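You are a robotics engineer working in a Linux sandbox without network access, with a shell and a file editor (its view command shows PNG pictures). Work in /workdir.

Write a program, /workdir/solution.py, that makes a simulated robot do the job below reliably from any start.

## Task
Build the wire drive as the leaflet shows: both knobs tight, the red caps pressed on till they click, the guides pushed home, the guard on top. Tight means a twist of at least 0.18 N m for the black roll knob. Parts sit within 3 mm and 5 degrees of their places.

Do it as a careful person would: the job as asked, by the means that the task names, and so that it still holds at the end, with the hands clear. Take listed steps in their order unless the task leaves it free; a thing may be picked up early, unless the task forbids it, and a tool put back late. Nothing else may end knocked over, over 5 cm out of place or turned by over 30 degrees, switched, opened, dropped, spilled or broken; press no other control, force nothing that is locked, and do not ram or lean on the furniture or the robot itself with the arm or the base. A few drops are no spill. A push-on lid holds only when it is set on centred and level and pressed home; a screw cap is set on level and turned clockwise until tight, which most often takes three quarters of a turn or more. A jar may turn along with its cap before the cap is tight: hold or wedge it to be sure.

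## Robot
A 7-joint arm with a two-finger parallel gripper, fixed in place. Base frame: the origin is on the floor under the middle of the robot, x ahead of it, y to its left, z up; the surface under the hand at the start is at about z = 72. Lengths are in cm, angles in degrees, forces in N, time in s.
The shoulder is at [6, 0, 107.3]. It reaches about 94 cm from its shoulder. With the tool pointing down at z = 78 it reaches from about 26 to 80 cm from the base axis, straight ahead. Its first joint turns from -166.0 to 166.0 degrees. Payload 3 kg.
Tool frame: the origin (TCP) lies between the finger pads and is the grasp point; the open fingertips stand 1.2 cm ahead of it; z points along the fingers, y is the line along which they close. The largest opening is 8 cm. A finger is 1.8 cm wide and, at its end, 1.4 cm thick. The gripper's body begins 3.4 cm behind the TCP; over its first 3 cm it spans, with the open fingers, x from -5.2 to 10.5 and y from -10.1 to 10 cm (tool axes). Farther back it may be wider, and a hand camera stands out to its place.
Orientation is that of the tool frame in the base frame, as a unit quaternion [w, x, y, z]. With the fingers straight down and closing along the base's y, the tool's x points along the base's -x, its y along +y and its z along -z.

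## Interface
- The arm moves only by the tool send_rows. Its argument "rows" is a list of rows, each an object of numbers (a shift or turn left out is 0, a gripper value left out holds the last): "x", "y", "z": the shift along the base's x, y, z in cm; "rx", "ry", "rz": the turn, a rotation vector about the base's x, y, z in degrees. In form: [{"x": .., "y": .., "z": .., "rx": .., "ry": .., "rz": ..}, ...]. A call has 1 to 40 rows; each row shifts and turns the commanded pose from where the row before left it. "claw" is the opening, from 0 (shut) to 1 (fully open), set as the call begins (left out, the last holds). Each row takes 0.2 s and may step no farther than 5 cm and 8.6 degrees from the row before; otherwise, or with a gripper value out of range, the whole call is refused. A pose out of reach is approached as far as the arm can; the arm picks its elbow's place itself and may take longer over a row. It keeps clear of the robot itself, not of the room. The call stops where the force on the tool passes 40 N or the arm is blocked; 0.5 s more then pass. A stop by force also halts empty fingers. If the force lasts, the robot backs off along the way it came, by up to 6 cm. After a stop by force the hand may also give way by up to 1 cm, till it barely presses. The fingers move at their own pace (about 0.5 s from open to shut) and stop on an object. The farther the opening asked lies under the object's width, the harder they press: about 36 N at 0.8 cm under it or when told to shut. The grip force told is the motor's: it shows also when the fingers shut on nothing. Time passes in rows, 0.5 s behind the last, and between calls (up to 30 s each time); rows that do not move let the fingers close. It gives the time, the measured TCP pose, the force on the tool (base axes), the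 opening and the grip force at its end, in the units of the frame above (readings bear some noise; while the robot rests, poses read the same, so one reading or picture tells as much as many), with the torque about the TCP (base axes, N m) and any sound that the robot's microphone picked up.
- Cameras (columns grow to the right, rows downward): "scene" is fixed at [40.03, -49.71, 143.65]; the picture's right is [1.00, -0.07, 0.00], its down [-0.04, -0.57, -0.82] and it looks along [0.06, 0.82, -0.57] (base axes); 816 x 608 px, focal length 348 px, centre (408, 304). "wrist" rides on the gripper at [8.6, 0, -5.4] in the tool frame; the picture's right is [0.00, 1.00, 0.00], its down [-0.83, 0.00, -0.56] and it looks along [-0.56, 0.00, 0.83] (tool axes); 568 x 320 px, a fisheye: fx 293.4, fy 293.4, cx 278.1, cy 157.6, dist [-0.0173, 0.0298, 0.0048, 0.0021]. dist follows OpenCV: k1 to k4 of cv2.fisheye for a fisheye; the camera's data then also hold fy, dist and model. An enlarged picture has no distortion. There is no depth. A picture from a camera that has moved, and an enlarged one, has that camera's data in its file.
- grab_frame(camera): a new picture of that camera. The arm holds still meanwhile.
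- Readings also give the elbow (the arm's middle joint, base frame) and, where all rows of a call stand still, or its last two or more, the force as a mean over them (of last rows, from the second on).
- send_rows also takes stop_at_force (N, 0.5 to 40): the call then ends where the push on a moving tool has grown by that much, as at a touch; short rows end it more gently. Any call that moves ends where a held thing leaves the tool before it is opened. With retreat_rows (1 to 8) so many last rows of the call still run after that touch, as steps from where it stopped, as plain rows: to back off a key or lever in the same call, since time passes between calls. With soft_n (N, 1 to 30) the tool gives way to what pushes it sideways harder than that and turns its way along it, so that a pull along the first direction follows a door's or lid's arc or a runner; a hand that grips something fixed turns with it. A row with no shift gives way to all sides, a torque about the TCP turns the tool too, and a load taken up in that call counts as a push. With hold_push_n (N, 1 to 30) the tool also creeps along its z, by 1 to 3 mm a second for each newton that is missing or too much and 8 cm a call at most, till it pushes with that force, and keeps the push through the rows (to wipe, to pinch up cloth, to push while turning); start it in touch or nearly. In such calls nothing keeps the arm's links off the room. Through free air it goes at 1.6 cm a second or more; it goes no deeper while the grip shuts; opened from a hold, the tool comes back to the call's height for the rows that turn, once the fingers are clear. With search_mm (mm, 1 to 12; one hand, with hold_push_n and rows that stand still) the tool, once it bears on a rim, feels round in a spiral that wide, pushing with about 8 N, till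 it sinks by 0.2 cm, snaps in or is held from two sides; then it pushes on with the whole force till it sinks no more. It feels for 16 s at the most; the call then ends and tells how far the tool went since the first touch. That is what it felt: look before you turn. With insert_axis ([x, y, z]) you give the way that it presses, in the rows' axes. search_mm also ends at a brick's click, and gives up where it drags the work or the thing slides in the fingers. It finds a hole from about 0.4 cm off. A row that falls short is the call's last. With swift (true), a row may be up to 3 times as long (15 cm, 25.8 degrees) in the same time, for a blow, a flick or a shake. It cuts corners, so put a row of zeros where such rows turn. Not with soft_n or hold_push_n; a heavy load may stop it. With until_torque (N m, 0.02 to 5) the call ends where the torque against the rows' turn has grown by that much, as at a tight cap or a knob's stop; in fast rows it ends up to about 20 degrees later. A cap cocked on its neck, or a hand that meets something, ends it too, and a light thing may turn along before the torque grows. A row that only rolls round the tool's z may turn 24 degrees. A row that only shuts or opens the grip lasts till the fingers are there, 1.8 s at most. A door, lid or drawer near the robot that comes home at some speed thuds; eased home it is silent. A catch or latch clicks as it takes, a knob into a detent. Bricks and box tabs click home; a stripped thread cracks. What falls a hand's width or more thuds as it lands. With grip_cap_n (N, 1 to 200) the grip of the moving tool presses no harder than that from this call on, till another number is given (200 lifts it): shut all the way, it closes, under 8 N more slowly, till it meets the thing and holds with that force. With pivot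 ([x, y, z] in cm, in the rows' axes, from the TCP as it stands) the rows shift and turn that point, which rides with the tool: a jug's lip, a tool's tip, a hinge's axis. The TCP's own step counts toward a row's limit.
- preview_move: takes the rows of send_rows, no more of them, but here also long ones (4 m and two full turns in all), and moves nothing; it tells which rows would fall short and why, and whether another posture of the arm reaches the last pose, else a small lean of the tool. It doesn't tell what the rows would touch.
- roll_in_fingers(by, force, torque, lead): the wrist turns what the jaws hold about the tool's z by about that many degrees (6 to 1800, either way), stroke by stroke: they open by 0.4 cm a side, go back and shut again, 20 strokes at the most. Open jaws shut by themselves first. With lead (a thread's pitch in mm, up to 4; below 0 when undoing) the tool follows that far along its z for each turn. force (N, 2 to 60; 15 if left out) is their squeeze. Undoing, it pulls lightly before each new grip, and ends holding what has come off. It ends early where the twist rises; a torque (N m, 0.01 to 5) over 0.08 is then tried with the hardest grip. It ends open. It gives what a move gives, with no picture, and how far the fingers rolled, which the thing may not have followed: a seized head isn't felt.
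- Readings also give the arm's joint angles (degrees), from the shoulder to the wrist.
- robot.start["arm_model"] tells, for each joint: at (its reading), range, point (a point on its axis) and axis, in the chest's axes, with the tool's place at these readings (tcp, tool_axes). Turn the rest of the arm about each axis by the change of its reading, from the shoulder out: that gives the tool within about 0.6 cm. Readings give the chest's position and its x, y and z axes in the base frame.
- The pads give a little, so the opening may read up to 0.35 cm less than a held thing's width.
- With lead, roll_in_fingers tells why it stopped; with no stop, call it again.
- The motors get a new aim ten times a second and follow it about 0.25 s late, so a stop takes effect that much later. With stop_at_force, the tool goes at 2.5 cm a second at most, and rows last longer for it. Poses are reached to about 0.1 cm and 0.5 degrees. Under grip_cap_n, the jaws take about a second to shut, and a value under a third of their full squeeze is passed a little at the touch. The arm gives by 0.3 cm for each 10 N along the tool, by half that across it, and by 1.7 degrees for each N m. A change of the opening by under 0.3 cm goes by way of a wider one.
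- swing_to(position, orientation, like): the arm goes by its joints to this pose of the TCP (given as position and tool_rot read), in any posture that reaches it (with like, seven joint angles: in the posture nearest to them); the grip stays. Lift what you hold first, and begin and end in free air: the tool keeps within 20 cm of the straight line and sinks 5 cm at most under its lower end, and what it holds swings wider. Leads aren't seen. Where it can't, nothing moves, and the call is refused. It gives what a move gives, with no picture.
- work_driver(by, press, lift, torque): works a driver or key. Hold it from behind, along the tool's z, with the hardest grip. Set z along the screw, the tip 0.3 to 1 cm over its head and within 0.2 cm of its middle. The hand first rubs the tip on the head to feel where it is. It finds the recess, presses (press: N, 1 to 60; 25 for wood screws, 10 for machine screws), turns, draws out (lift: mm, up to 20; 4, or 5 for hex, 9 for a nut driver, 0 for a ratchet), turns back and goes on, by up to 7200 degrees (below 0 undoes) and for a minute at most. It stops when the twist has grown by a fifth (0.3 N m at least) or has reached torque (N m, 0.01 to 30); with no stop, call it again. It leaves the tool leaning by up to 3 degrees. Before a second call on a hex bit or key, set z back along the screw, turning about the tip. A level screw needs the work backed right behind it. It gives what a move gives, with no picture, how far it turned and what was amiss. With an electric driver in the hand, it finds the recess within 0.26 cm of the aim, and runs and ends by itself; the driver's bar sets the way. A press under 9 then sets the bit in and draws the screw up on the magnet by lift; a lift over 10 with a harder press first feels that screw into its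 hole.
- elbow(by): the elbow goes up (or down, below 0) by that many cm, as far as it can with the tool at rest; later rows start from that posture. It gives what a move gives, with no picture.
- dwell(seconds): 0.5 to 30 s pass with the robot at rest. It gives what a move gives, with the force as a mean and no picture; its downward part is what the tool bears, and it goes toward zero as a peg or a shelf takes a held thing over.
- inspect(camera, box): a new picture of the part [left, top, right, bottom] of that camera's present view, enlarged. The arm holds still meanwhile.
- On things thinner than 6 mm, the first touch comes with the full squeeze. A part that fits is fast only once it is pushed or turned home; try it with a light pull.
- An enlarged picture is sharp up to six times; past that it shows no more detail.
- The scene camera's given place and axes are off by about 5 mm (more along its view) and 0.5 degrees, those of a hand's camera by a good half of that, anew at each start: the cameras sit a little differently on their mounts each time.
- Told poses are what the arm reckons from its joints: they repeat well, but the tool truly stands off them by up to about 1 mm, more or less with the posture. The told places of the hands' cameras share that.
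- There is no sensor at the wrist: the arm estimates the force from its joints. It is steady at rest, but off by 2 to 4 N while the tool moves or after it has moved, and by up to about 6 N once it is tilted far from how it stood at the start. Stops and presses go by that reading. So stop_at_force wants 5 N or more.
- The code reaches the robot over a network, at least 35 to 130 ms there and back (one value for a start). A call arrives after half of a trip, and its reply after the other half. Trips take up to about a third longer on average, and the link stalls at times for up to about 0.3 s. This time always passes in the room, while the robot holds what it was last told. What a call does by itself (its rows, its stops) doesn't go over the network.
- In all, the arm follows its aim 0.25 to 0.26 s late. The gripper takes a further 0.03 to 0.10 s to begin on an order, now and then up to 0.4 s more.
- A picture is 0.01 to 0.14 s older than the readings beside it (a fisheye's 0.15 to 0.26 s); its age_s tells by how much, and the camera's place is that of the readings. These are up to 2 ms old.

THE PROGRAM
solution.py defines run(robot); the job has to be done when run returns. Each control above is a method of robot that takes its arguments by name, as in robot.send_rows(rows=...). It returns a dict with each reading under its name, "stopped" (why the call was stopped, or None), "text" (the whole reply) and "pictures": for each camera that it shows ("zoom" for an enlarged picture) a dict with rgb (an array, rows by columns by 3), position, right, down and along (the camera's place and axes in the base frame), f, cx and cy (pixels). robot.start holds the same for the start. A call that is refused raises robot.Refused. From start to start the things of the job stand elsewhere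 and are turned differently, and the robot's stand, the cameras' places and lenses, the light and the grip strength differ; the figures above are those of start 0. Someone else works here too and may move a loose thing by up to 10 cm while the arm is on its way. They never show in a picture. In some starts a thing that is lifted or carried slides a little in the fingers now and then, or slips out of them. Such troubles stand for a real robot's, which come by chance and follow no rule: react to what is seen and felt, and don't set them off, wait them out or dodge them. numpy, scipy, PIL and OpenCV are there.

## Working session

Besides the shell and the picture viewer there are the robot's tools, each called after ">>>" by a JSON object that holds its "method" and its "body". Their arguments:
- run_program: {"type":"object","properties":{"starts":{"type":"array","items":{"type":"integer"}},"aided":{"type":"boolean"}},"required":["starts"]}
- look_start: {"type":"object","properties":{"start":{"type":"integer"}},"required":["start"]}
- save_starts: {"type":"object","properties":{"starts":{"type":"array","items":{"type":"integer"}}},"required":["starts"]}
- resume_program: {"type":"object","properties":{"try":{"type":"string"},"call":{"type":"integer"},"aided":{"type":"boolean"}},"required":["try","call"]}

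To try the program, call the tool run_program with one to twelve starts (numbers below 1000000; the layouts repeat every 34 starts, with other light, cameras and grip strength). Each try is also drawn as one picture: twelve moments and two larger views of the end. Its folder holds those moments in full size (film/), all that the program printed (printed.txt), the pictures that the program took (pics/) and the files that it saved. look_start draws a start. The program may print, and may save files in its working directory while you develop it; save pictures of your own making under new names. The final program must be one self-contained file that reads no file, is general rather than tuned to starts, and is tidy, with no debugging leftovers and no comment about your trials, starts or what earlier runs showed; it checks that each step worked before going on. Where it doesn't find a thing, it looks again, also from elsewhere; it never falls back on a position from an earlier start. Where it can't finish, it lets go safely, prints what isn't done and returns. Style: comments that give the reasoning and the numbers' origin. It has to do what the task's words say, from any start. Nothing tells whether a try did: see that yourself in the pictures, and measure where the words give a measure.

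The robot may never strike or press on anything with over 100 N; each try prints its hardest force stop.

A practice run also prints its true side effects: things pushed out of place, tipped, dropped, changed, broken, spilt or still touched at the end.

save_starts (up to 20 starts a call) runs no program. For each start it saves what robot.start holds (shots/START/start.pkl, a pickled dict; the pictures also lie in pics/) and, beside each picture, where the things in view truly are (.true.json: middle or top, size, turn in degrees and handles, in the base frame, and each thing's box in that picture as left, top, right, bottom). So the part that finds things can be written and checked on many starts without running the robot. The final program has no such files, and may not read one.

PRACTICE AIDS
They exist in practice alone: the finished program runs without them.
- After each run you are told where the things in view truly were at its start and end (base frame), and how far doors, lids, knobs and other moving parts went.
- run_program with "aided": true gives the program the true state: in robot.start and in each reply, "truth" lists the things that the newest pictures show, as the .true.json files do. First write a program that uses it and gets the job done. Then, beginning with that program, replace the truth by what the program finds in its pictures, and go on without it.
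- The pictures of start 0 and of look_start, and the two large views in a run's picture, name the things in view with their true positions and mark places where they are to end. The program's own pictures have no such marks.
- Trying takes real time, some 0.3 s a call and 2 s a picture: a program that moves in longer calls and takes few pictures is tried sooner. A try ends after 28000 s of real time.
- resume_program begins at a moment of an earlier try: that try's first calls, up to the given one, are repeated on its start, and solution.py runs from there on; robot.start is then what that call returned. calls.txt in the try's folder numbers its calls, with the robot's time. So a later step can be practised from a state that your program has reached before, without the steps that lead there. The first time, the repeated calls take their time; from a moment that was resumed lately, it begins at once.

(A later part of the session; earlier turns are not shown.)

```bash
cd /workdir; cat src/50_arm.py src/60_look.py
```

```text
# ---------------------------------------------------------------------------
# The arm
# ---------------------------------------------------------------------------

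DOWN = np.diag([-1.0, 1.0, -1.0])      # fingers down, the camera looking towards +x
ROW_SHIFT, ROW_TURN, ROW_ROLL, MAX_ROWS = 4.5, 8.3, 23, 40    # just inside the limits of send_rows
FULL_OPENING = 8.0


def tool_axes(yaw, pitch=0.0):
    """Fingers down and the camera looking along yaw; pitch > 0 lifts the camera."""
    return about(EZ, yaw) @ about(EY, pitch) @ DOWN


def tool_yaw(R):
    return heading(R[..., 1]) - 90


class Kinematics:
    """What the arm reaches with its elbow up. The sizes are those of robot.start["arm_model"]."""
    UPPER, FORE = 32.66, 39.28      # shoulder to elbow, elbow to wrist
    CRANK = 12.1                    # angle between the forearm's axis and the line to the elbow
    ASIDE, AHEAD = 8.8, 20.7        # from the wrist to the TCP, across and along the tool
    SPAN = 24.0, 71.3               # shoulder to wrist, with the elbow a little inside its limits
    WRIST = 5.2                     # its radius about the hinge

    def __init__(self, start):
        chest = Pose(start["chest position"], np.array(start["chest axes"]).T)
        self.shoulder = chest(start["arm_model"]["point"][1])

    def bearing(self, point):
        return heading(point - self.shoulder)

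    def radius(self, point):
        return np.linalg.norm((point - self.shoulder)[..., :2], axis=-1)

    def solve(self, poses):
        """Whether the poses are in easy reach, points along the wrist's hinge, and the last joint's turn from its middle."""
        z = poses.axis
        hinge = unit(np.cross(EZ, poses.p - self.shoulder))     # the sixth joint's axis
        for _ in range(6):
            offset = unit(np.cross(z, hinge))
            wrist = poses.p - self.AHEAD * z - self.ASIDE * offset
            span = np.linalg.norm(wrist - self.shoulder, axis=-1)
            side = unit(np.cross(EZ, wrist - self.shoulder))
            cosine = (span ** 2 + self.FORE ** 2 - self.UPPER ** 2) / (2 * span * self.FORE)
            dip = np.arccos(np.clip(cosine, -1, 1))[..., None] + np.radians(self.CRANK)
            straight = unit(wrist - self.shoulder)
            forearm = np.cos(dip) * straight + np.sin(dip) * np.cross(side, straight)
            # With tool and forearm nearly in line the arm swings its elbow instead of its wrist.
            across = np.cross(forearm, z)
            hinge = unit(across * np.sign(dot(across, side) + 0.1)[..., None] + 0.15 * side)
        bend = np.degrees(np.arctan2(dot(forearm, offset), dot(forearm, z)))
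        roll = wrap(np.degrees(np.arctan2(dot(offset, poses.R[..., 1]), -dot(offset, poses.R[..., 0]))) + 45)
        most_roll = np.interp(angle_between(forearm, z), [10, 35], [100, 152])     # the joint allows 164
        ok = (span > self.SPAN[0]) & (span < self.SPAN[1]) & (bend > -24) & (abs(roll) < most_roll)
        return ok, np.array([wrist + hinge * left for left in (0, 4, 8)]), roll     # the forearm passes on the left

    def twist(self, pose):
        """The tool's yaw, unwrapped so that the last joint stays within its range."""
        rough = self.bearing(pose.p) + 45 - self.solve(pose)[2]
        return rough + wrap(tool_yaw(pose.R) - rough)


class Arm:
    """Sends the rows, and keeps the latest readings and the commanded pose."""

    def __init__(self, robot):
        self.robot = robot
        self.joints = Kinematics(robot.start)
        self.read(robot.start)
        self.aim = self.pose
        self.lens = View(robot.start["pictures"]["wrist"]).within(self.pose)
        self.heard = ""

    def read(self, reply):
        w, x, y, z = reply["tool_rot"]
        self.pose = Pose(reply["position"], Rotation.from_quat([x, y, z, w]).as_matrix())
        self.force = np.array(reply.get("mean force", reply["wrist_force"]))
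        self.opening = reply["opening"]
        self.reply = reply

    def call(self, control, aim=None, **arguments):
        """Runs a control. Rows count from the commanded pose, which is `aim` if all went
        as sent. Otherwise it is reckoned from the measured pose and the arm's give."""
        self.read(getattr(self.robot, control)(**arguments))
        self.heard += str(self.reply.get("heard", ""))
        give = self.pose.R @ (self.force @ self.pose.R * [0.015, 0.015, 0.03])
        felt = self.pose.shifted(-give if np.linalg.norm(self.force) > 3.5 else 0)
        if aim is None or self.reply["stopped"] or np.linalg.norm(aim.p - felt.p) > 0.3:
            self.aim = felt
        else:
            # Joint friction scatters single readings, so they are only blended in.
            self.aim = Pose(aim.p + 0.2 * (felt.p - aim.p), turn(0.2 * turn_vector(felt.R @ aim.R.T)) @ aim.R)
        return self.reply

    def blend(self, a, b, share):
        """The pose that share of the way from a to b, turning the way the last joint allows."""
        yaw_a, yaw_b = self.joints.twist(a), self.joints.twist(b)
        lean_a = about(EZ, -yaw_a) @ a.R
        lean = turn_vector(about(EZ, -yaw_b) @ b.R @ lean_a.T)
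        R = about(EZ, yaw_a + share * (yaw_b - yaw_a)) @ about(lean, share) @ lean_a
        return Pose(a.p + np.multiply.outer(share, b.p - a.p), R)

    def between(self, a, b, step, step_turn):
        """Poses from a to b, one for each row."""
        R = self.blend(a, b, np.linspace(0, 1, 11)).R
        turned = 10 * np.linalg.norm(turn_vector(R[1:] @ R[:-1].swapaxes(1, 2)), axis=1).max()
        n = int(np.ceil(max(np.linalg.norm(b.p - a.p) / step, turned / step_turn)))
        return list(self.blend(a, b, np.arange(1, n + 1) / n))

    def rows(self, poses):
        steps = [np.r_[b.p - a.p, turn_vector(b.R @ a.R.T)] for a, b in zip([self.aim] + poses, poses)]
        return [dict(zip(("x", "y", "z", "rx", "ry", "rz"), step.tolist())) for step in steps]

    def path(self, start, goals, step=ROW_SHIFT, step_turn=ROW_TURN):
        """One pose for each row. It waits a row at each corner, which the arm would cut."""
        poses = []
        for a, b in zip([start, *goals], goals):
            if not alike(a, b, 0.002, 0.02):
                poses += poses[-1:] + self.between(a, b, step, step_turn)
        return poses or [goals[-1]]

    def move(self, *goals, step=ROW_SHIFT, settle=0, **options):
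        """Goes through the goals in straight lines. True unless it was stopped."""
        return self.follow(self.path(self.aim, goals, step) + [goals[-1]] * settle, **options)

    def follow(self, poses, **options):
        rows = self.rows(poses)
        for i in range(0, len(rows), MAX_ROWS):
            if self.call("send_rows", poses[i:i + MAX_ROWS][-1], rows=rows[i:i + MAX_ROWS], **options)["stopped"]:
                return False
        return True

    def trim(self, goal, point, axis):
        """Joint friction leaves the tool up to 1 mm off. This aims further till, seen along
        the axis, the point of the tool is where the goal has it."""
        for _ in range(4):
            miss = goal(point) - self.pose(point)
            miss -= axis * (miss @ axis)
            if np.linalg.norm(miss) < 0.025:
                break
            self.move(self.aim.shifted(miss))

    def roll(self, angle, sink=0.0):
        """Turns the upright tool about itself, which may go in longer rows than other turns."""
        n = int(np.ceil(abs(angle) / ROW_ROLL))
        aim = Pose(self.aim.p - EZ * sink, about(EZ, angle) @ self.aim.R)
        return not self.call("send_rows", aim, rows=[{"rz": angle / n, "z": -sink / n}] * n)["stopped"]

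    def set_opening(self, width, **options):
        claw = float(np.clip(width / FULL_OPENING, 0, 1))
        self.call("send_rows", self.aim, rows=[{}], claw=claw, **options)
        return self.opening

    @property
    def hand(self):
        return (fingers(self.opening) + Solid(PALM.pieces[:1])).placed(self.pose)

    def calibrate(self):
        """The camera sits up to 0.8 cm off its told place. The pads, which it always sees, say how."""
        view, pads = self.picture(self.pose(EZ * 0.3), 6.5).within(self.pose), pad_edges(self.opening)
        view.hand = Solid()
        shifts = grid(*[np.arange(-0.96, 0.97, 0.08)] * 3)
        rough = Pose(shifts[rate_shifts(pads, Pose(), view, shifts, 0.06).argmax()])
        found, agreement = fit(pads, rough, [view], [1, 1, 1, 0, 0, 0], [0.2, 0.12, 0.06, 0.05])
        self.lens.camera = found.inverse() * self.lens.camera
        return agreement

    def picture(self, point, radius):
        """An enlarged wrist picture of what lies within `radius` of the point."""
        target = self.pose.local(point)
        half = max(self.lens.f * np.arctan(radius / np.linalg.norm(target - self.lens.eye)), self.lens.size[0] / 12)
        middle = np.clip(self.lens.pixels(target), 20, self.lens.size - 20)
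        # The box has to stay within the frame; the enlargement is square about its middle.
        half = np.minimum(half, np.minimum(middle, self.lens.size - middle))
        reply = self.robot.inspect(camera="wrist", box=np.r_[middle - half, middle + half].tolist())
        # The camera's told place strays by 1 mm from the told tool, to which it is in truth fixed.
        return View(reply["pictures"]["zoom"], self.pose * self.lens.camera, self.hand)


def alike(a, b, distance, angle):
    return np.linalg.norm(a.p - b.p) < distance and np.linalg.norm(turn_vector(a.R @ b.R.T)) < angle


# ---------------------------------------------------------------------------
# Getting about and looking
# ---------------------------------------------------------------------------

SURE = 0.5      # share of a thing's edges that a picture has to bear out; right fits give 0.6 to 0.9


class Setback(Exception):
    """An attempt has gone wrong in a way that a new one may mend."""


class Scout:
    """Moves the hand about the bench and keeps track of what is where."""

    def __init__(self, robot):
        self.arm = Arm(robot)
        self.bench = Bench()
        self.white = None       # the table's colour in the wrist camera
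        self.hold = None
        self.setbacks = 0       # in a row
        self.bumped = False     # whether the hand may have pushed the housing

    def planner(self, but=None):
        return Planner(self.arm, self.bench.obstacles(but), self.bench.clutter)

    def check_grip(self):
        if self.hold and abs(self.arm.opening - self.hold.width) > 0.45:
            raise Setback("it slipped in the fingers")

    def go(self, *goals, **options):
        """A move through free air."""
        arrived = self.arm.move(*goals, **options) and alike(self.arm.pose, goals[-1], 0.8, 4)
        self.check_grip()
        if not arrived:
            self.bumped = self.bench.housing is not None
            raise Setback("the hand did not get there")

    def travel(self, planner, goal, opening=None):
        """Goes to the goal. The fingers take a new opening once the hand has risen clear."""
        if opening is None:
            load = self.hold.solid.wire if self.hold else np.zeros((0, 3))
            self.go(*planner.route(goal, load, self.arm.opening), settle=1)
        else:
            risen, *corners = planner.route(goal, np.zeros((0, 3)), opening)
            if risen.p[2] > self.arm.aim.p[2] + 0.6:
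                self.go(risen)
            self.go(risen, *corners, settle=1, claw=opening / FULL_OPENING)

    def approach(self, goal, force=8, step=0.5):
        """A slow move that ends at a touch. Gives how far it is from the goal."""
        self.arm.move(goal, step=step, stop_at_force=force)
        self.check_grip()
        return np.linalg.norm(goal.p - self.arm.pose.p)

    def face(self, planner, point, distances, yaw=None, **options):
        """Takes the camera to the best place at one of the distances from a point: after each setback, to another side."""
        yaw = (self.arm.joints.bearing(point) if yaw is None else yaw) + (0, 40, -40)[self.setbacks % 3]
        place = planner.viewpoint(point, distances, yaw, **options)
        if not place:
            raise Setback("there is no place to look from")
        self.travel(planner, place.tool, None if self.hold else FULL_OPENING)

    def view_from(self, planner, point, radius, *where, **options):
        self.face(planner, point, *where, **options)
        return self.arm.picture(point, radius)

    def survey(self):
        """Finds everything in six pictures, keeping above the leaflet till that is found. Later surveys seek the parts."""
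        bench, robot, first = self.bench, self.arm.robot, self.bench.housing is None
        if first:
            fixed_views = [View(robot.grab_frame(camera=name)["pictures"][name]) for name in ("scene", "wrist")]
            bench.table = find_table(fixed_views)
        unknown = Planner(self.arm, box((-45, 45), (-20, 45), (0, LEAFLET_HEIGHT), 5).placed(bench.table))
        planner = unknown if first else self.planner()
        spots = bench.table([(-22, -7, 0), (-22, 10, 0), (0, 10, 0), (0, -7, 0), (23, -7, 0), (23, 10, 0)])
        views = [self.view_from(planner, spot, 24, [37, 40, 44], bench.table.yaw + 90, pitches=(20, 10, 0, -10))
                 for spot in spots]
        if first:
            self.find_furniture(fixed_views[0], views)
        bench.loose = []
        if bench.wanted(GUARD):
            rails_middle = bench.table * Pose([BOARD_OFFSET, 7, BOARD_TOP - TABLE + 2.0])
            guard = find_guard(rails_middle, 14, range(0, 180, 4), views[4:], bench.drive)
            bench.loose += [guard] * (guard.score > SURE)
        bench.clutter = find_clutter(bench.table, views, self.white, bench.obstacles())
        for view in views:
            bench.note(self.sightings(view, on_drive=not first), overrule=False)
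        # Parts that lie right beside the clutter were taken for some of it.
        parts = union(part.solid for part in bench.believed())
        bench.clutter = bench.clutter[parts.distance(bench.clutter * [1, 1, 0] + EZ * BOARD_TOP) > 1]

    def find_furniture(self, scene, views):
        bench = self.bench
        self.white = table_colour(views)
        bench.table = table = find_table([scene] + views)
        raised, yaws = table.shifted(EZ * (BOARD_TOP - TABLE)), range(-16, 17, 2)
        roll_board, a = find_shape(ROLL_BOARD, raised * Pose(-EX * BOARD_OFFSET), 6, yaws, views[:2], play=0.01)
        guard_board, b = find_shape(GUARD_BOARD, raised * Pose(EX * BOARD_OFFSET), 6, yaws, views[4:], play=0.01)
        leaflet, c = find_leaflet(table, [scene] + [views[i] for i in (1, 2, 5)])
        housing, d = find_shape(HOUSING, table.shifted(EZ * (PLATE_TOP - TABLE)), 14, range(0, 360, 6), views[2:3],
                                step=0.5)
        if min(a, b, c, d) < 0.45:
            raise Setback("the boards, the leaflet and the housing were not all found")
        bench.boards = ROLL_BOARD.solid.placed(roll_board) + GUARD_BOARD.solid.placed(guard_board)
        bench.leaflet, bench.housing = LEAFLET.solid.placed(leaflet), housing

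    def finder(self, view):
        bench = self.bench
        guard = union(part.solid for part in bench.likeliest(GUARD))
        return Finder(view, self.white, TABLE_TOP + bench.boards + bench.drive, bench.leaflet + guard)

    def sightings(self, view, on_drive):
        """The loose parts in a view. The drive is searched only on demand, as its own details pass for parts."""
        bench, finder = self.bench, self.finder(view)
        drive, fitted = bench.drive, bench.fitted()

        def possible(point):
            u, v, _ = bench.table.local(point)
            return abs(u) < 46 and -23 < v < 32 and (on_drive or drive.distance(point)[0] > 0.15)

        kinds = list(filter(bench.wanted, LOOSE_KINDS))
        maps = {name: finder.colours(name, bench.fitted(name)) for name in sorted({kind.colour for kind in kinds})}
        parts = [part for part in finder.parts(kinds, maps, bench.believed(), possible)
                 if fitted.distance(part.pose.p)[0] > 0.1 and bench.leaflet.distance(part.pose.p)[0] > 0]
        # The rims of the tray and the bin, and the drive's dark foot and bright edges, look much like parts.
        for part in parts:
            u, v, _ = bench.table.local(part.pose.p)
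            by_drive = part.kind.colour in ("black", "white") and drive.distance(part.solid.wire).min() < 0.5
            if abs(u) > 34.5 or abs(v) > 20.5 or by_drive:
                part.score *= 0.75
        return parts

    def update(self, view, on_drive=False):
        """Brings the list of loose parts up to date. One that the view should show and doesn't loses credit."""
        bench = self.bench
        for part in bench.loose:
            if part.kind is not GUARD and view.shows(part.pose(part.kind.outline) + EZ, bench.drive, 10).all():
                part.score /= 2
        bench.note(self.sightings(view, on_drive), overrule=True)
        bench.loose = [part for part in bench.loose if part.score > 0.15]

    def look_at(self, part):
        """The part as a picture from here shows it, if it is still about there."""
        kind = part.kind
        view = self.arm.picture(part.pose.p, max(4.0, kind.reach + 1))
        if kind is GUARD:
            found = find_guard(part.pose, 2.4, range(-9, 10, 3), [view], self.bench.drive)
            return found if found.score > SURE else None
        finder = self.finder(view)
        colours = finder.colours(kind.colour)
        found = [other for other in finder.track(part, colours) if other.score > 0.35
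                 and angle_between(matched(part.pose, other.pose, kind).axis, part.pose.axis) < 20]
        if found:
            return max(found, key=lambda other: other.score)
        # Half hidden, it can't be fitted. Its place stands if its colour is in whatever shows of it.
        spots = part.pose(0.7 * kind.outline)
        spots = spots[view.shows(spots + EZ * 0.3, finder.screens)]
        return part if len(spots) < 4 or sample(colours, view.pixels(spots[None])).mean() > 0.4 else None

    def visit(self, part):
        """Takes a close look at a part and its neighbours, and a wide one if it isn't there. Gives it as seen."""
        bench, point = self.bench, part.pose.p
        on_drive = bench.drive.distance(point)[0] < 2.5
        if part.kind is GUARD:
            view = self.view_from(self.planner(), point, 20, [32, 37])
            bench.loose.remove(part)
            found = find_guard(part.pose, 12, range(0, 180, 4), [view], bench.drive)
            bench.loose += [found] * (found.score > SURE)
        else:
            self.update(self.view_from(self.planner(), point, 6.5, [19, 23, 28]), on_drive)
        for seen in bench.likeliest(part.kind):
            if seen is not part and seen.score > 0.37 and np.linalg.norm(seen.pose.p - point) < (17 if part.kind is GUARD else 2):
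                return seen
        bench.loose = [other for other in bench.loose if other is not part]
        if part.score > 0.2:
            self.update(self.view_from(self.planner(), point, 16, [31, 36]), on_drive)
        return None

    def measure_housing(self, view, screens, narrow):
        """Corrects the housing's pose, also after it has been pushed a little. True if the view shows it.
        A narrow view tells the distance poorly, so there the height stays as it was."""
        bench, shape = self.bench, self.bench.drive_shape
        ticks = np.arange(-0.48, 0.49, 0.08)
        shifts = grid(ticks, ticks, [0] if narrow else ticks[3:-3])
        pose = bench.housing.shifted(shifts[rate_shifts(shape, bench.housing, view, shifts, 0.05, screens).argmax()])
        spread = [0.2, 0.2, 0, 0, 0, 0.5] if narrow else [0.2, 0.2, 0.2, 0.15, 0.15, 0.5]
        reaches = [0.15, 0.1, 0.06, 0.04, 0.04]
        pose, agreement = fit(shape, pose, [view], spread, reaches, screens)
        if agreement < SURE:
            pose = find_shape(shape, bench.housing, 2.4, range(-12, 13, 2), [view], screens, step=0.2, play=0.01)[0]
            pose, agreement = fit(shape, pose, [view], spread, reaches, screens)
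        if agreement > 0.45:
            bench.housing = pose
        return agreement > 0.45

    def find_housing(self):
        """Looks for the housing from high above, for when it is no longer where it was."""
        bench = self.bench
        view = self.view_from(self.planner(), bench.housing.p, 20, [34, 38])
        pose, agreement = find_shape(bench.drive_shape, level([*bench.housing.p[:2], PLATE_TOP], bench.housing.yaw), 13,
                                     range(-90, 91, 5), [view], step=0.5)
        if agreement < 0.4:
            raise Setback("the housing is not to be seen")
        bench.housing = pose
```

```bash
cd /workdir; cat src/70_build.py src/80_assemble.py src/90_run.py
```

```text
# ---------------------------------------------------------------------------
# Handling parts
# ---------------------------------------------------------------------------

class Handler(Scout):
    """Takes parts and puts them down."""

    def measure_hold(self, view):
        """Finds how the part really sits between the pads, which leave it free along x and z and about y."""
        hold, view = self.hold, view.within(self.arm.pose)
        kind, ticks = hold.kind, np.arange(-0.8, 0.81, 0.08)
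        shifts = grid(ticks, [0], ticks)
        guesses = []
        for tilt in (0, -8, 8, -16, 16):
            pose = Pose(hold.pose.p, turn(EY * tilt) @ hold.pose.R)
            rating = rate_shifts(kind.shape, pose, view, shifts, 0.05) - 0.04 * np.linalg.norm(shifts, axis=1)
            guesses.append((rating.max(), pose.shifted(shifts[rating.argmax()])))
        starts = [hold.pose] + [pose for _, pose in sorted(guesses, key=lambda guess: -guess[0])[:2]]
        spread = [0.2, 0.02, 0.2, 0.5, 4, 0.5 if kind in (BLOCK, *GUIDES) else 5]
        fits = [fit(kind.shape, spun(start, spin), [view], spread, [0.15, 0.1, 0.06, 0.04, 0.03])
                for start in starts for spin in ((0, 15, 30) if kind is KNOB else (0,))]
        # Seen end on, a part shows few edges and fits them well, so a change of tilt has to pay for itself.
        pose, agreement = max(fits, key=lambda found: found[1] - 0.008 * angle_between(found[0].axis, hold.pose.axis))
        if agreement > 0.4:
            hold.pose = matched(hold.pose, pose, kind)
        return agreement

    def choose(self, seat):
        """A part for the seat that has just been seen, the grasp for it, and the planner that found that."""
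        bench, blocked = self.bench, []
        for _ in range(6):
            parts = [part for part in bench.likeliest(seat.kind) if part not in blocked]
            if not parts or blocked and len(blocked) == bench.wanted(seat.kind):
                break
            part = self.visit(parts[0])
            # The clutter's outline and height are upper bounds. They are eased if they leave no way.
            for ease in (0, 1.5, 3, 5) if part else ():
                apart = np.linalg.norm((bench.clutter - part.pose.p)[:, :2], axis=1)
                planner = Planner(self.arm, bench.obstacles(part), (bench.clutter - EZ * ease)[apart > ease])
                grasp = planner.pick(part, seat, bench.housing)
                if grasp:
                    return planner, part, grasp
            blocked += filter(None, [part])
        self.survey()
        raise Setback("the hand cannot get at it" if blocked else "it was not found")

    def take(self, planner, part, grasp):
        arm, hold = self.arm, grasp.hold
        above = grasp.tool.shifted(EZ * LOOK_HEIGHT)
        self.travel(planner, above, hold.width + PICK_PLAY)
        seen = self.look_at(part)
        if seen is None:
            raise Setback("it is no longer there")
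        pose = matched(grasp.part, seen.pose, part.kind) * hold.pose.inverse()
        self.go(pose.shifted(EZ * (LOOK_HEIGHT - 1.2)))
        if self.approach(pose) > 0.3:
            raise Setback("the fingers met something")
        hold.pose = hold.pose.shifted(arm.pose.local(pose.p) * [1, 0, 1])       # the jaws centre it along y
        if not part.kind.narrowest - 0.4 < arm.set_opening(0) < hold.width + 0.4:
            arm.set_opening(hold.width + PICK_PLAY)
            raise Setback("the fingers missed it")
        hold.width = min(hold.width, arm.opening + 0.2)
        self.hold = hold
        self.bench.loose.remove(part)
        self.go(arm.aim.shifted(EZ * 2), step=1.0)
        self.go(above, settle=1)
        self.measure_hold(arm.picture(arm.pose(hold.pose.p), part.kind.reach + 1))

    def release(self):
        self.arm.set_opening(self.hold.width + RELEASE_PLAY)
        self.hold = None

    def let_go(self):
        """Frees the fingers of whatever they hold, however it sits, just above a free spot."""
        arm, kind = self.arm, self.hold.kind
        if arm.opening > 0.2:
            self.hold = Hold(kind, self.hold.pose, arm.opening)
            planner = self.planner()
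            spot = min(planner.clearings(self.bench.table)[:4], key=lambda spot: np.linalg.norm(spot - arm.pose.p))
            tools = Pose(np.tile(spot + EZ * 1.4, (24, 1)), tool_axes(np.arange(0, 360, 15)))
            tool = tools[planner.crowding(tools, planner.effort(tools), arm.opening + PICK_PLAY).argmin()]
            self.travel(planner, tool.shifted(EZ * LOOK_HEIGHT))
            self.approach(tool, force=6)
            arm.set_opening(arm.opening + PICK_PLAY)
        self.hold = None
        # It lies somewhere under the hand.
        self.bench.loose.append(Part(kind, Pose([*arm.pose.p[:2], BOARD_TOP]), 1.0))

    def put_down(self, planner, seat):
        """Sets the held part down where, and the way up, it can best be taken anew."""
        arm, hold, best = self.arm, self.hold, Plan(np.inf)
        for rank, tilt in enumerate(hold.kind.rests):
            for plan in planner.restings(hold, tilt, self.bench.table)[:16]:
                if best.cost > DETOUR * rank + 10:
                    next_time = planner.pick(settled(plan, tilt), seat, self.bench.housing)
                    best = min(best, Plan(plan.cost + next_time.cost, plan.tool, hold))
            if best:
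                break
        else:
            raise Setback("there is no place to put it down")
        above = best.tool.shifted(EZ * LOOK_HEIGHT)
        self.travel(planner, above)
        self.go(best.tool.shifted(EZ * 1.5))
        self.approach(best.tool, step=0.3)
        self.release()
        arm.set_opening(hold.width + 2 * PICK_PLAY)
        self.bench.loose.append(settled(best, tilt))
        self.go(above, step=2)


def settled(plan, tilt):
    """The part as it will lie once it is let go."""
    kind, pose = plan.hold.kind, plan.part
    axis = {0: EZ, 90: unit(pose.axis * [1, 1, 0]), 180: -EZ}[tilt]
    rest = Pose(pose.p, shortest_turn(pose.axis, axis) @ pose.R)
    was, now = (at(kind.shape.solid.wire)[:, 2].min() for at in (pose, rest))
    return Part(kind, rest.shifted(EZ * (was - now - 0.1)))


# ---------------------------------------------------------------------------
# Fitting parts to the housing
# ---------------------------------------------------------------------------

ATTEMPTS = 20
# Places tried round the measured one: along the camera's view, where that is the less sure, and across it.
HOPS = [(0, 0), (0.08, 0), (-0.08, 0), (0, 0.06), (0, -0.06), (0, 0), (0.16, 0), (-0.16, 0), (0, 0.13), (0, -0.13),
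        (0.25, 0), (-0.25, 0)]
PUSH = 13               # N; a cap clicks at 10
PITCH = 0.1             # of the knobs' thread
THREAD = 6 * 360        # degrees from the first touch to the seat
TIGHT = 0.18            # N m
CLUTCH = 28             # N of grip, under which the pads slip on a knob at about 0.27 N m
SCREW_HEIGHT = 4.55     # of the TCP over the plate: the pads on the knob's head, the fingers' backs clear of the pins


class Builder(Handler):
    def __init__(self, robot):
        super().__init__(robot)
        self.way_out = np.zeros(3)      # the shift that frees a part that is on its way in
        self.placed = None              # a part that has been let go in its seat, till it is seen to be home
        self.fast = False               # whether the hand has felt that part to be home, clicked or tight
        self.friction = None            # the twist that the wrist reads while the present knob runs freely

    def line_up(self, place, gap, radius):
        """Measures housing and part in one picture. Gives the tool pose that has the part at its place in the housing."""
        view = self.arm.picture(self.arm.pose(self.hold.pose.p) - gap / 2 * (self.bench.housing * place).axis, radius)
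        held, before = self.measure_hold(view), self.bench.housing
        if not self.measure_housing(view, self.hold.solid.placed(self.arm.pose), narrow=radius < 8):
            self.go(self.arm.aim.shifted(EZ * 6))
            self.find_housing()
        if not alike(before, self.bench.housing, 1.0, 3):
            raise Setback("the housing has moved")
        if held < 0.4:
            raise Setback("it does not sit in the fingers as it should")
        return self.bench.housing * place * self.hold.pose.inverse()

    def proud(self, seat):
        """How far the held part still stands out of its seat."""
        return (self.bench.housing * seat.pose).local(self.arm.pose(self.hold.pose.p))[2]

    def enter(self, seat, tool):
        """Slides the held part in as far as the tool pose has it. Where it is held up, it tries next to that."""
        arm, hold, home = self.arm, self.hold, self.bench.housing * seat.pose
        kind, goal, across = seat.kind, tool * hold.pose, tool.R[:, 1]
        left = home.local(goal.p)[2]
        # A knob stops where its thread begins. A cap is left above its catch, which would latch it too high.
        depth = 0.35 if kind is CAP else max(left, 0.1)
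        enough = seat.rim - 0.28 if kind in (KNOB, CAP) else min(left + 0.35, seat.rim - 0.2)
        for ahead, aside in HOPS:
            hop = ahead * np.cross(across, home.axis) + aside * across
            rim = goal.shifted(hop + home.axis * (seat.rim + 0.2 - left)) * hold.pose.inverse()
            if angle_between(rim.axis, tool.axis) > 6:
                raise Setback("it has tipped in the fingers")
            self.approach(rim, force=10)
            arm.trim(rim, hold.pose(-EZ * kind.half_height), home.axis)
            deep = arm.aim.shifted(home.axis * (depth - self.proud(seat)))
            self.approach(deep, step=0.2)
            if arm.reply["stopped"]:        # the push may have made it slide between the pads
                self.measure_hold(arm.picture(arm.pose(hold.pose.p), kind.reach + 1))
            if self.proud(seat) < enough:
                return
            arm.move(arm.aim.shifted(home.axis * 0.4))
        raise Setback("it does not go in")

    def twist(self, readings=12):
        """The mean torque against turning on slowly. Single readings scatter by 0.08 N m."""
        torques = []
        for _ in range(readings):
            self.arm.roll(-6)
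            torques.append(self.arm.reply["moment"][2])
        return np.mean(torques)

    def start_thread(self, planner):
        """The first stroke on a knob keeps the hand as it holds it, and presses a little for the thread to catch."""
        arm = self.arm
        centre = arm.pose(self.hold.pose.p)
        ahead = planner.sweep(self.over_knob(centre))[0]
        arm.follow([level(centre - EZ * 0.1 * angle / ahead, angle) * arm.aim.shifted(-centre)
                    for angle in np.linspace(0, ahead, int(-ahead / 7) + 2)[1:]])
        return centre, -ahead

    def over_knob(self, centre):
        return Pose([*centre[:2], self.bench.housing.p[2] + SCREW_HEIGHT], tool_axes(tool_yaw(self.arm.aim.R)))

    def screw(self, planner, centre, turned):
        """Turns the knob on in strokes till the pads slip on it, as a clutch would. True if they did."""
        arm, width = self.arm, KNOB.width
        arm.set_opening(width + 0.5)
        self.go(self.over_knob(centre))
        ahead, back = planner.sweep(arm.aim)
        start = spun(self.over_knob(centre), -back)
        stroke, rewind, tight = back - ahead, back, 0
        # The twist is felt early on, for the joint's own friction, and again once the knob can be down.
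        while turned < 2 * THREAD and tight < 2:
            arm.roll(rewind)
            self.go(start)
            if abs(arm.set_opening(0, grip_cap_n=CLUTCH) - width) > 0.3:
                break
            turned, rewind = turned + stroke, stroke
            feel = self.friction is None or turned > THREAD + 60
            arm.roll(feel * 72 - stroke, PITCH * stroke / 360 * (turned < THREAD))
            if self.friction is None:
                self.friction = self.twist()
            elif feel:
                tight = tight + 1 if self.twist() - self.friction > 0.55 * TIGHT else 0
            arm.set_opening(width + 0.5)
            self.go(self.over_knob(centre))
        arm.set_opening(width + 0.5, grip_cap_n=200)
        return tight == 2

    def install(self, planner, seat, plan):
        """Brings the held part into its seat and lets go of it there."""
        arm, kind = self.arm, seat.kind
        place = self.bench.housing.inverse() * plan.part
        left = seat.pose.local(place.p)[2]
        out = plan.part.axis * (seat.run + 0.4 - left)
        self.travel(planner, plan.tool.shifted(out + EZ * LOOK_HEIGHT))
        tool = self.line_up(place, 6, max(9, kind.reach + 1))
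        if not alike(tool, plan.tool, 1.2, 6):
            raise Setback("it has shifted in the fingers")
        self.go(tool.shifted(out + EZ * 1.5))
        self.go(tool.shifted(out), step=0.75, settle=1)
        tool = self.line_up(place, 2, min(11, kind.reach + 3.5))
        self.way_out, arm.heard = out, ""
        self.enter(seat, tool)
        self.fast, self.friction = False, None
        if kind in GUIDES and left < 0.1:
            self.approach(arm.aim.shifted(-0.8 * plan.part.axis), force=PUSH, step=0.1)
            self.fast = bool(arm.reply["stopped"]) and self.proud(seat) < 0.2
        self.way_out = np.zeros(3)
        self.placed = Part(kind, arm.pose * self.hold.pose)
        self.bench.loose.append(self.placed)
        if kind is KNOB:
            begun = self.start_thread(planner)
            self.hold = None        # the stud has it now
            self.fast = self.screw(planner, *begun)
        else:
            self.release()
        self.withdraw()

    def withdraw(self, **options):
        self.go(self.arm.aim.shifted(EZ * 2), step=1.0)
        self.go(self.arm.aim.shifted(EZ * 4), settle=1, **options)

    def secure(self, seat):
        """Looks whether the placed part is home. If not, it presses or tightens it and looks again."""
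        bench, kind, part = self.bench, seat.kind, self.placed
        for tries in range(3):
            pose, agreement = self.inspect_seat(seat)
            seen, proud = agreement > 0.45, pose.p[2]
            flush = agreement > 0.6 and proud < 0.15 and angle_between(pose.axis, EZ) < 3.5
            # Touch will do where the picture is unclear, as white on white is; but a washer is too thin to be felt.
            home = self.fast and (proud < 0.28 if seen else kind is not WASHER) or flush and kind not in (KNOB, CAP)
            if agreement > SURE:
                part.pose = bench.housing * seat.pose * pose
            # A knob that stands 0.5 cm proud has not caught its thread.
            if home or tries == 2 or kind is KNOB and not (seen and proud < 0.5):
                break
            self.fast = self.tighten(seat, proud) if kind is KNOB else self.press(seat)
        self.placed = None
        if not home:
            raise Setback("it is not home")
        bench.loose = [other for other in bench.loose if other is not part]
        bench.done.append(seat)

    def tighten(self, seat, proud):
        """Goes back to a knob that is on its thread."""
        centre = (self.bench.housing * seat.pose).p
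        tool = Pose(self.over_knob(centre).p, self.planner(self.placed).pressing(seat, self.bench.housing, 2)[0].tool.R)
        self.travel(self.planner(), tool.shifted(EZ * 3), KNOB.width + PICK_PLAY)
        if self.approach(tool) > 0.3:
            raise Setback("the fingers met something")
        tight = self.screw(self.planner(self.placed), centre, THREAD - 360 * proud / PITCH)
        self.withdraw()
        return tight

    def press(self, seat):
        """Presses the placed part home with the fingertips. True if they felt it there, and a cap has clicked."""
        arm, home = self.arm, self.bench.housing * seat.pose
        left = max(0.0, home.local(self.placed.pose.p)[2])
        plan, opening = self.planner(self.placed).pressing(seat, self.bench.housing, left + 0.6)
        if not plan:
            return False
        # A guide that is only part of the way in droops, and jams unless the push begins by lifting its head.
        sag, give = (0.5 * left, 0.03) if seat.kind in GUIDES else (0.0, 0.06)
        clear = plan.tool.shifted(home.axis * (left + 0.6) - EZ * sag)
        self.travel(self.planner(), clear.shifted(EZ * LOOK_HEIGHT), opening)
        self.approach(clear, step=1.0)
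        if sag > 0.15:
            self.approach(clear.shifted(home.axis * -0.5), PUSH, step=0.25)
            self.approach(plan.tool.shifted(home.axis * 0.6 * left), PUSH, step=0.15)
        for force in (PUSH, 1.5 * PUSH, 2 * PUSH):
            self.approach(plan.tool.shifted(-home.axis * give * force), force, step=0.1)
            proud = (arm.pose.p - plan.tool.p) @ home.axis
            fast = -0.25 < proud < 0.3 and (seat.kind is not CAP or "snap" in arm.heard or force == 2 * PUSH)
            if fast or proud < -0.25:
                break
        self.go(plan.tool.shifted(home.axis * (max(proud, 0) + 0.5)), step=0.5)
        self.withdraw(claw=0.6)
        return fast

    def inspect_seat(self, seat):
        """The part's pose in its seat's frame as a picture shows it, and how well."""
        kind = seat.kind
        view = self.arm.picture((self.bench.housing * seat.pose).p, min(11, kind.reach + 3.5))
        self.measure_housing(view, seat.solid.placed(self.bench.housing), narrow=True)
        home, screens = self.bench.housing * seat.pose, self.bench.drive
        lifts = np.outer(np.arange(-0.1, seat.run, 0.05), home.axis)
        starts = [spun(home, spin) for spin in ((0, 15, 30) if kind is KNOB else (0,))]
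        starts += [start.shifted(lifts[rate_shifts(kind.shape, start, view, lifts, 0.04, screens).argmax()]) for start in starts]
        spread = np.r_[0.04 + 0.2 * abs(home.axis), 2, 2, 3]
        pose, agreement = max((fit(kind.shape, start, [view], spread, [0.15, 0.1, 0.05, 0.04], screens) for start in starts),
                              key=lambda found: found[1])
        return home.inverse() * pose, agreement

    def recover(self):
        """Gets the hand up and out after a setback, and lets go of a part that it no longer holds properly."""
        arm = self.arm
        if self.hold and arm.opening > 0.2:
            arm.move(arm.aim.shifted(self.way_out), step=0.5, stop_at_force=15)
        self.way_out = np.zeros(3)
        arm.move(arm.aim.shifted(EZ * np.clip(PLATE_TOP + 11 - arm.aim.p[2], 0, 8)), step=1.5, stop_at_force=20)
        if self.hold and abs(arm.opening - self.hold.width) > 0.45:
            self.let_go()

    def attempt(self, seat):
        """Takes a part if the hand is empty, and fits it, or puts it down to be taken in a better way."""
        if self.setbacks:
            self.recover()
        if self.bench.housing is None:
            self.survey()
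        if self.bumped:
            self.bumped = False
            self.find_housing()
        if self.placed:
            self.face(self.planner(), (self.bench.housing * seat.pose).p, [17, 21, 26])
        else:
            if self.hold and self.hold.setbacks > 2:
                self.let_go()
            if not self.hold:
                self.take(*self.choose(seat))
            planner = self.planner()
            plan = planner.seating(self.hold, seat, self.bench.housing)
            if not plan or self.hold.setbacks > 1:
                return self.put_down(planner, seat)
            self.install(planner, seat, plan)
        return self.secure(seat)

    def build(self, seat):
        """True once the seat holds its part."""
        for _ in range(ATTEMPTS):
            try:
                self.attempt(seat)
                self.setbacks = 0
            except (Setback, self.arm.robot.Refused) as reason:
                print(f"{seat.kind.name}: {reason}; trying again")
                self.setbacks += 1
                if self.hold:
                    self.hold.setbacks += 1
            if seat in self.bench.done:
                return True
        return False

    def retire(self):
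        """Ends with nothing in the hand, and the hand clear of everything."""
        try:
            self.recover()
            if self.hold:
                self.let_go()
                self.recover()
            self.go(self.arm.aim.shifted(EZ * np.clip(PLATE_TOP + 20 - self.arm.aim.p[2], 0, 12)))
        except (Setback, self.arm.robot.Refused) as reason:
            print(f"could not get clear: {reason}")


def run(robot):
    builder = Builder(robot)
    builder.arm.calibrate()
    # Each step covers or crowds those before it, so the work ends at the first that fails.
    for seat in SEATS:
        if not builder.build(seat):
            break
    builder.retire()
    left = [seat.kind.name for seat in SEATS if seat not in builder.bench.done]
    print("Not fitted: " + ", ".join(left) if left else "The wire drive is built.")
```

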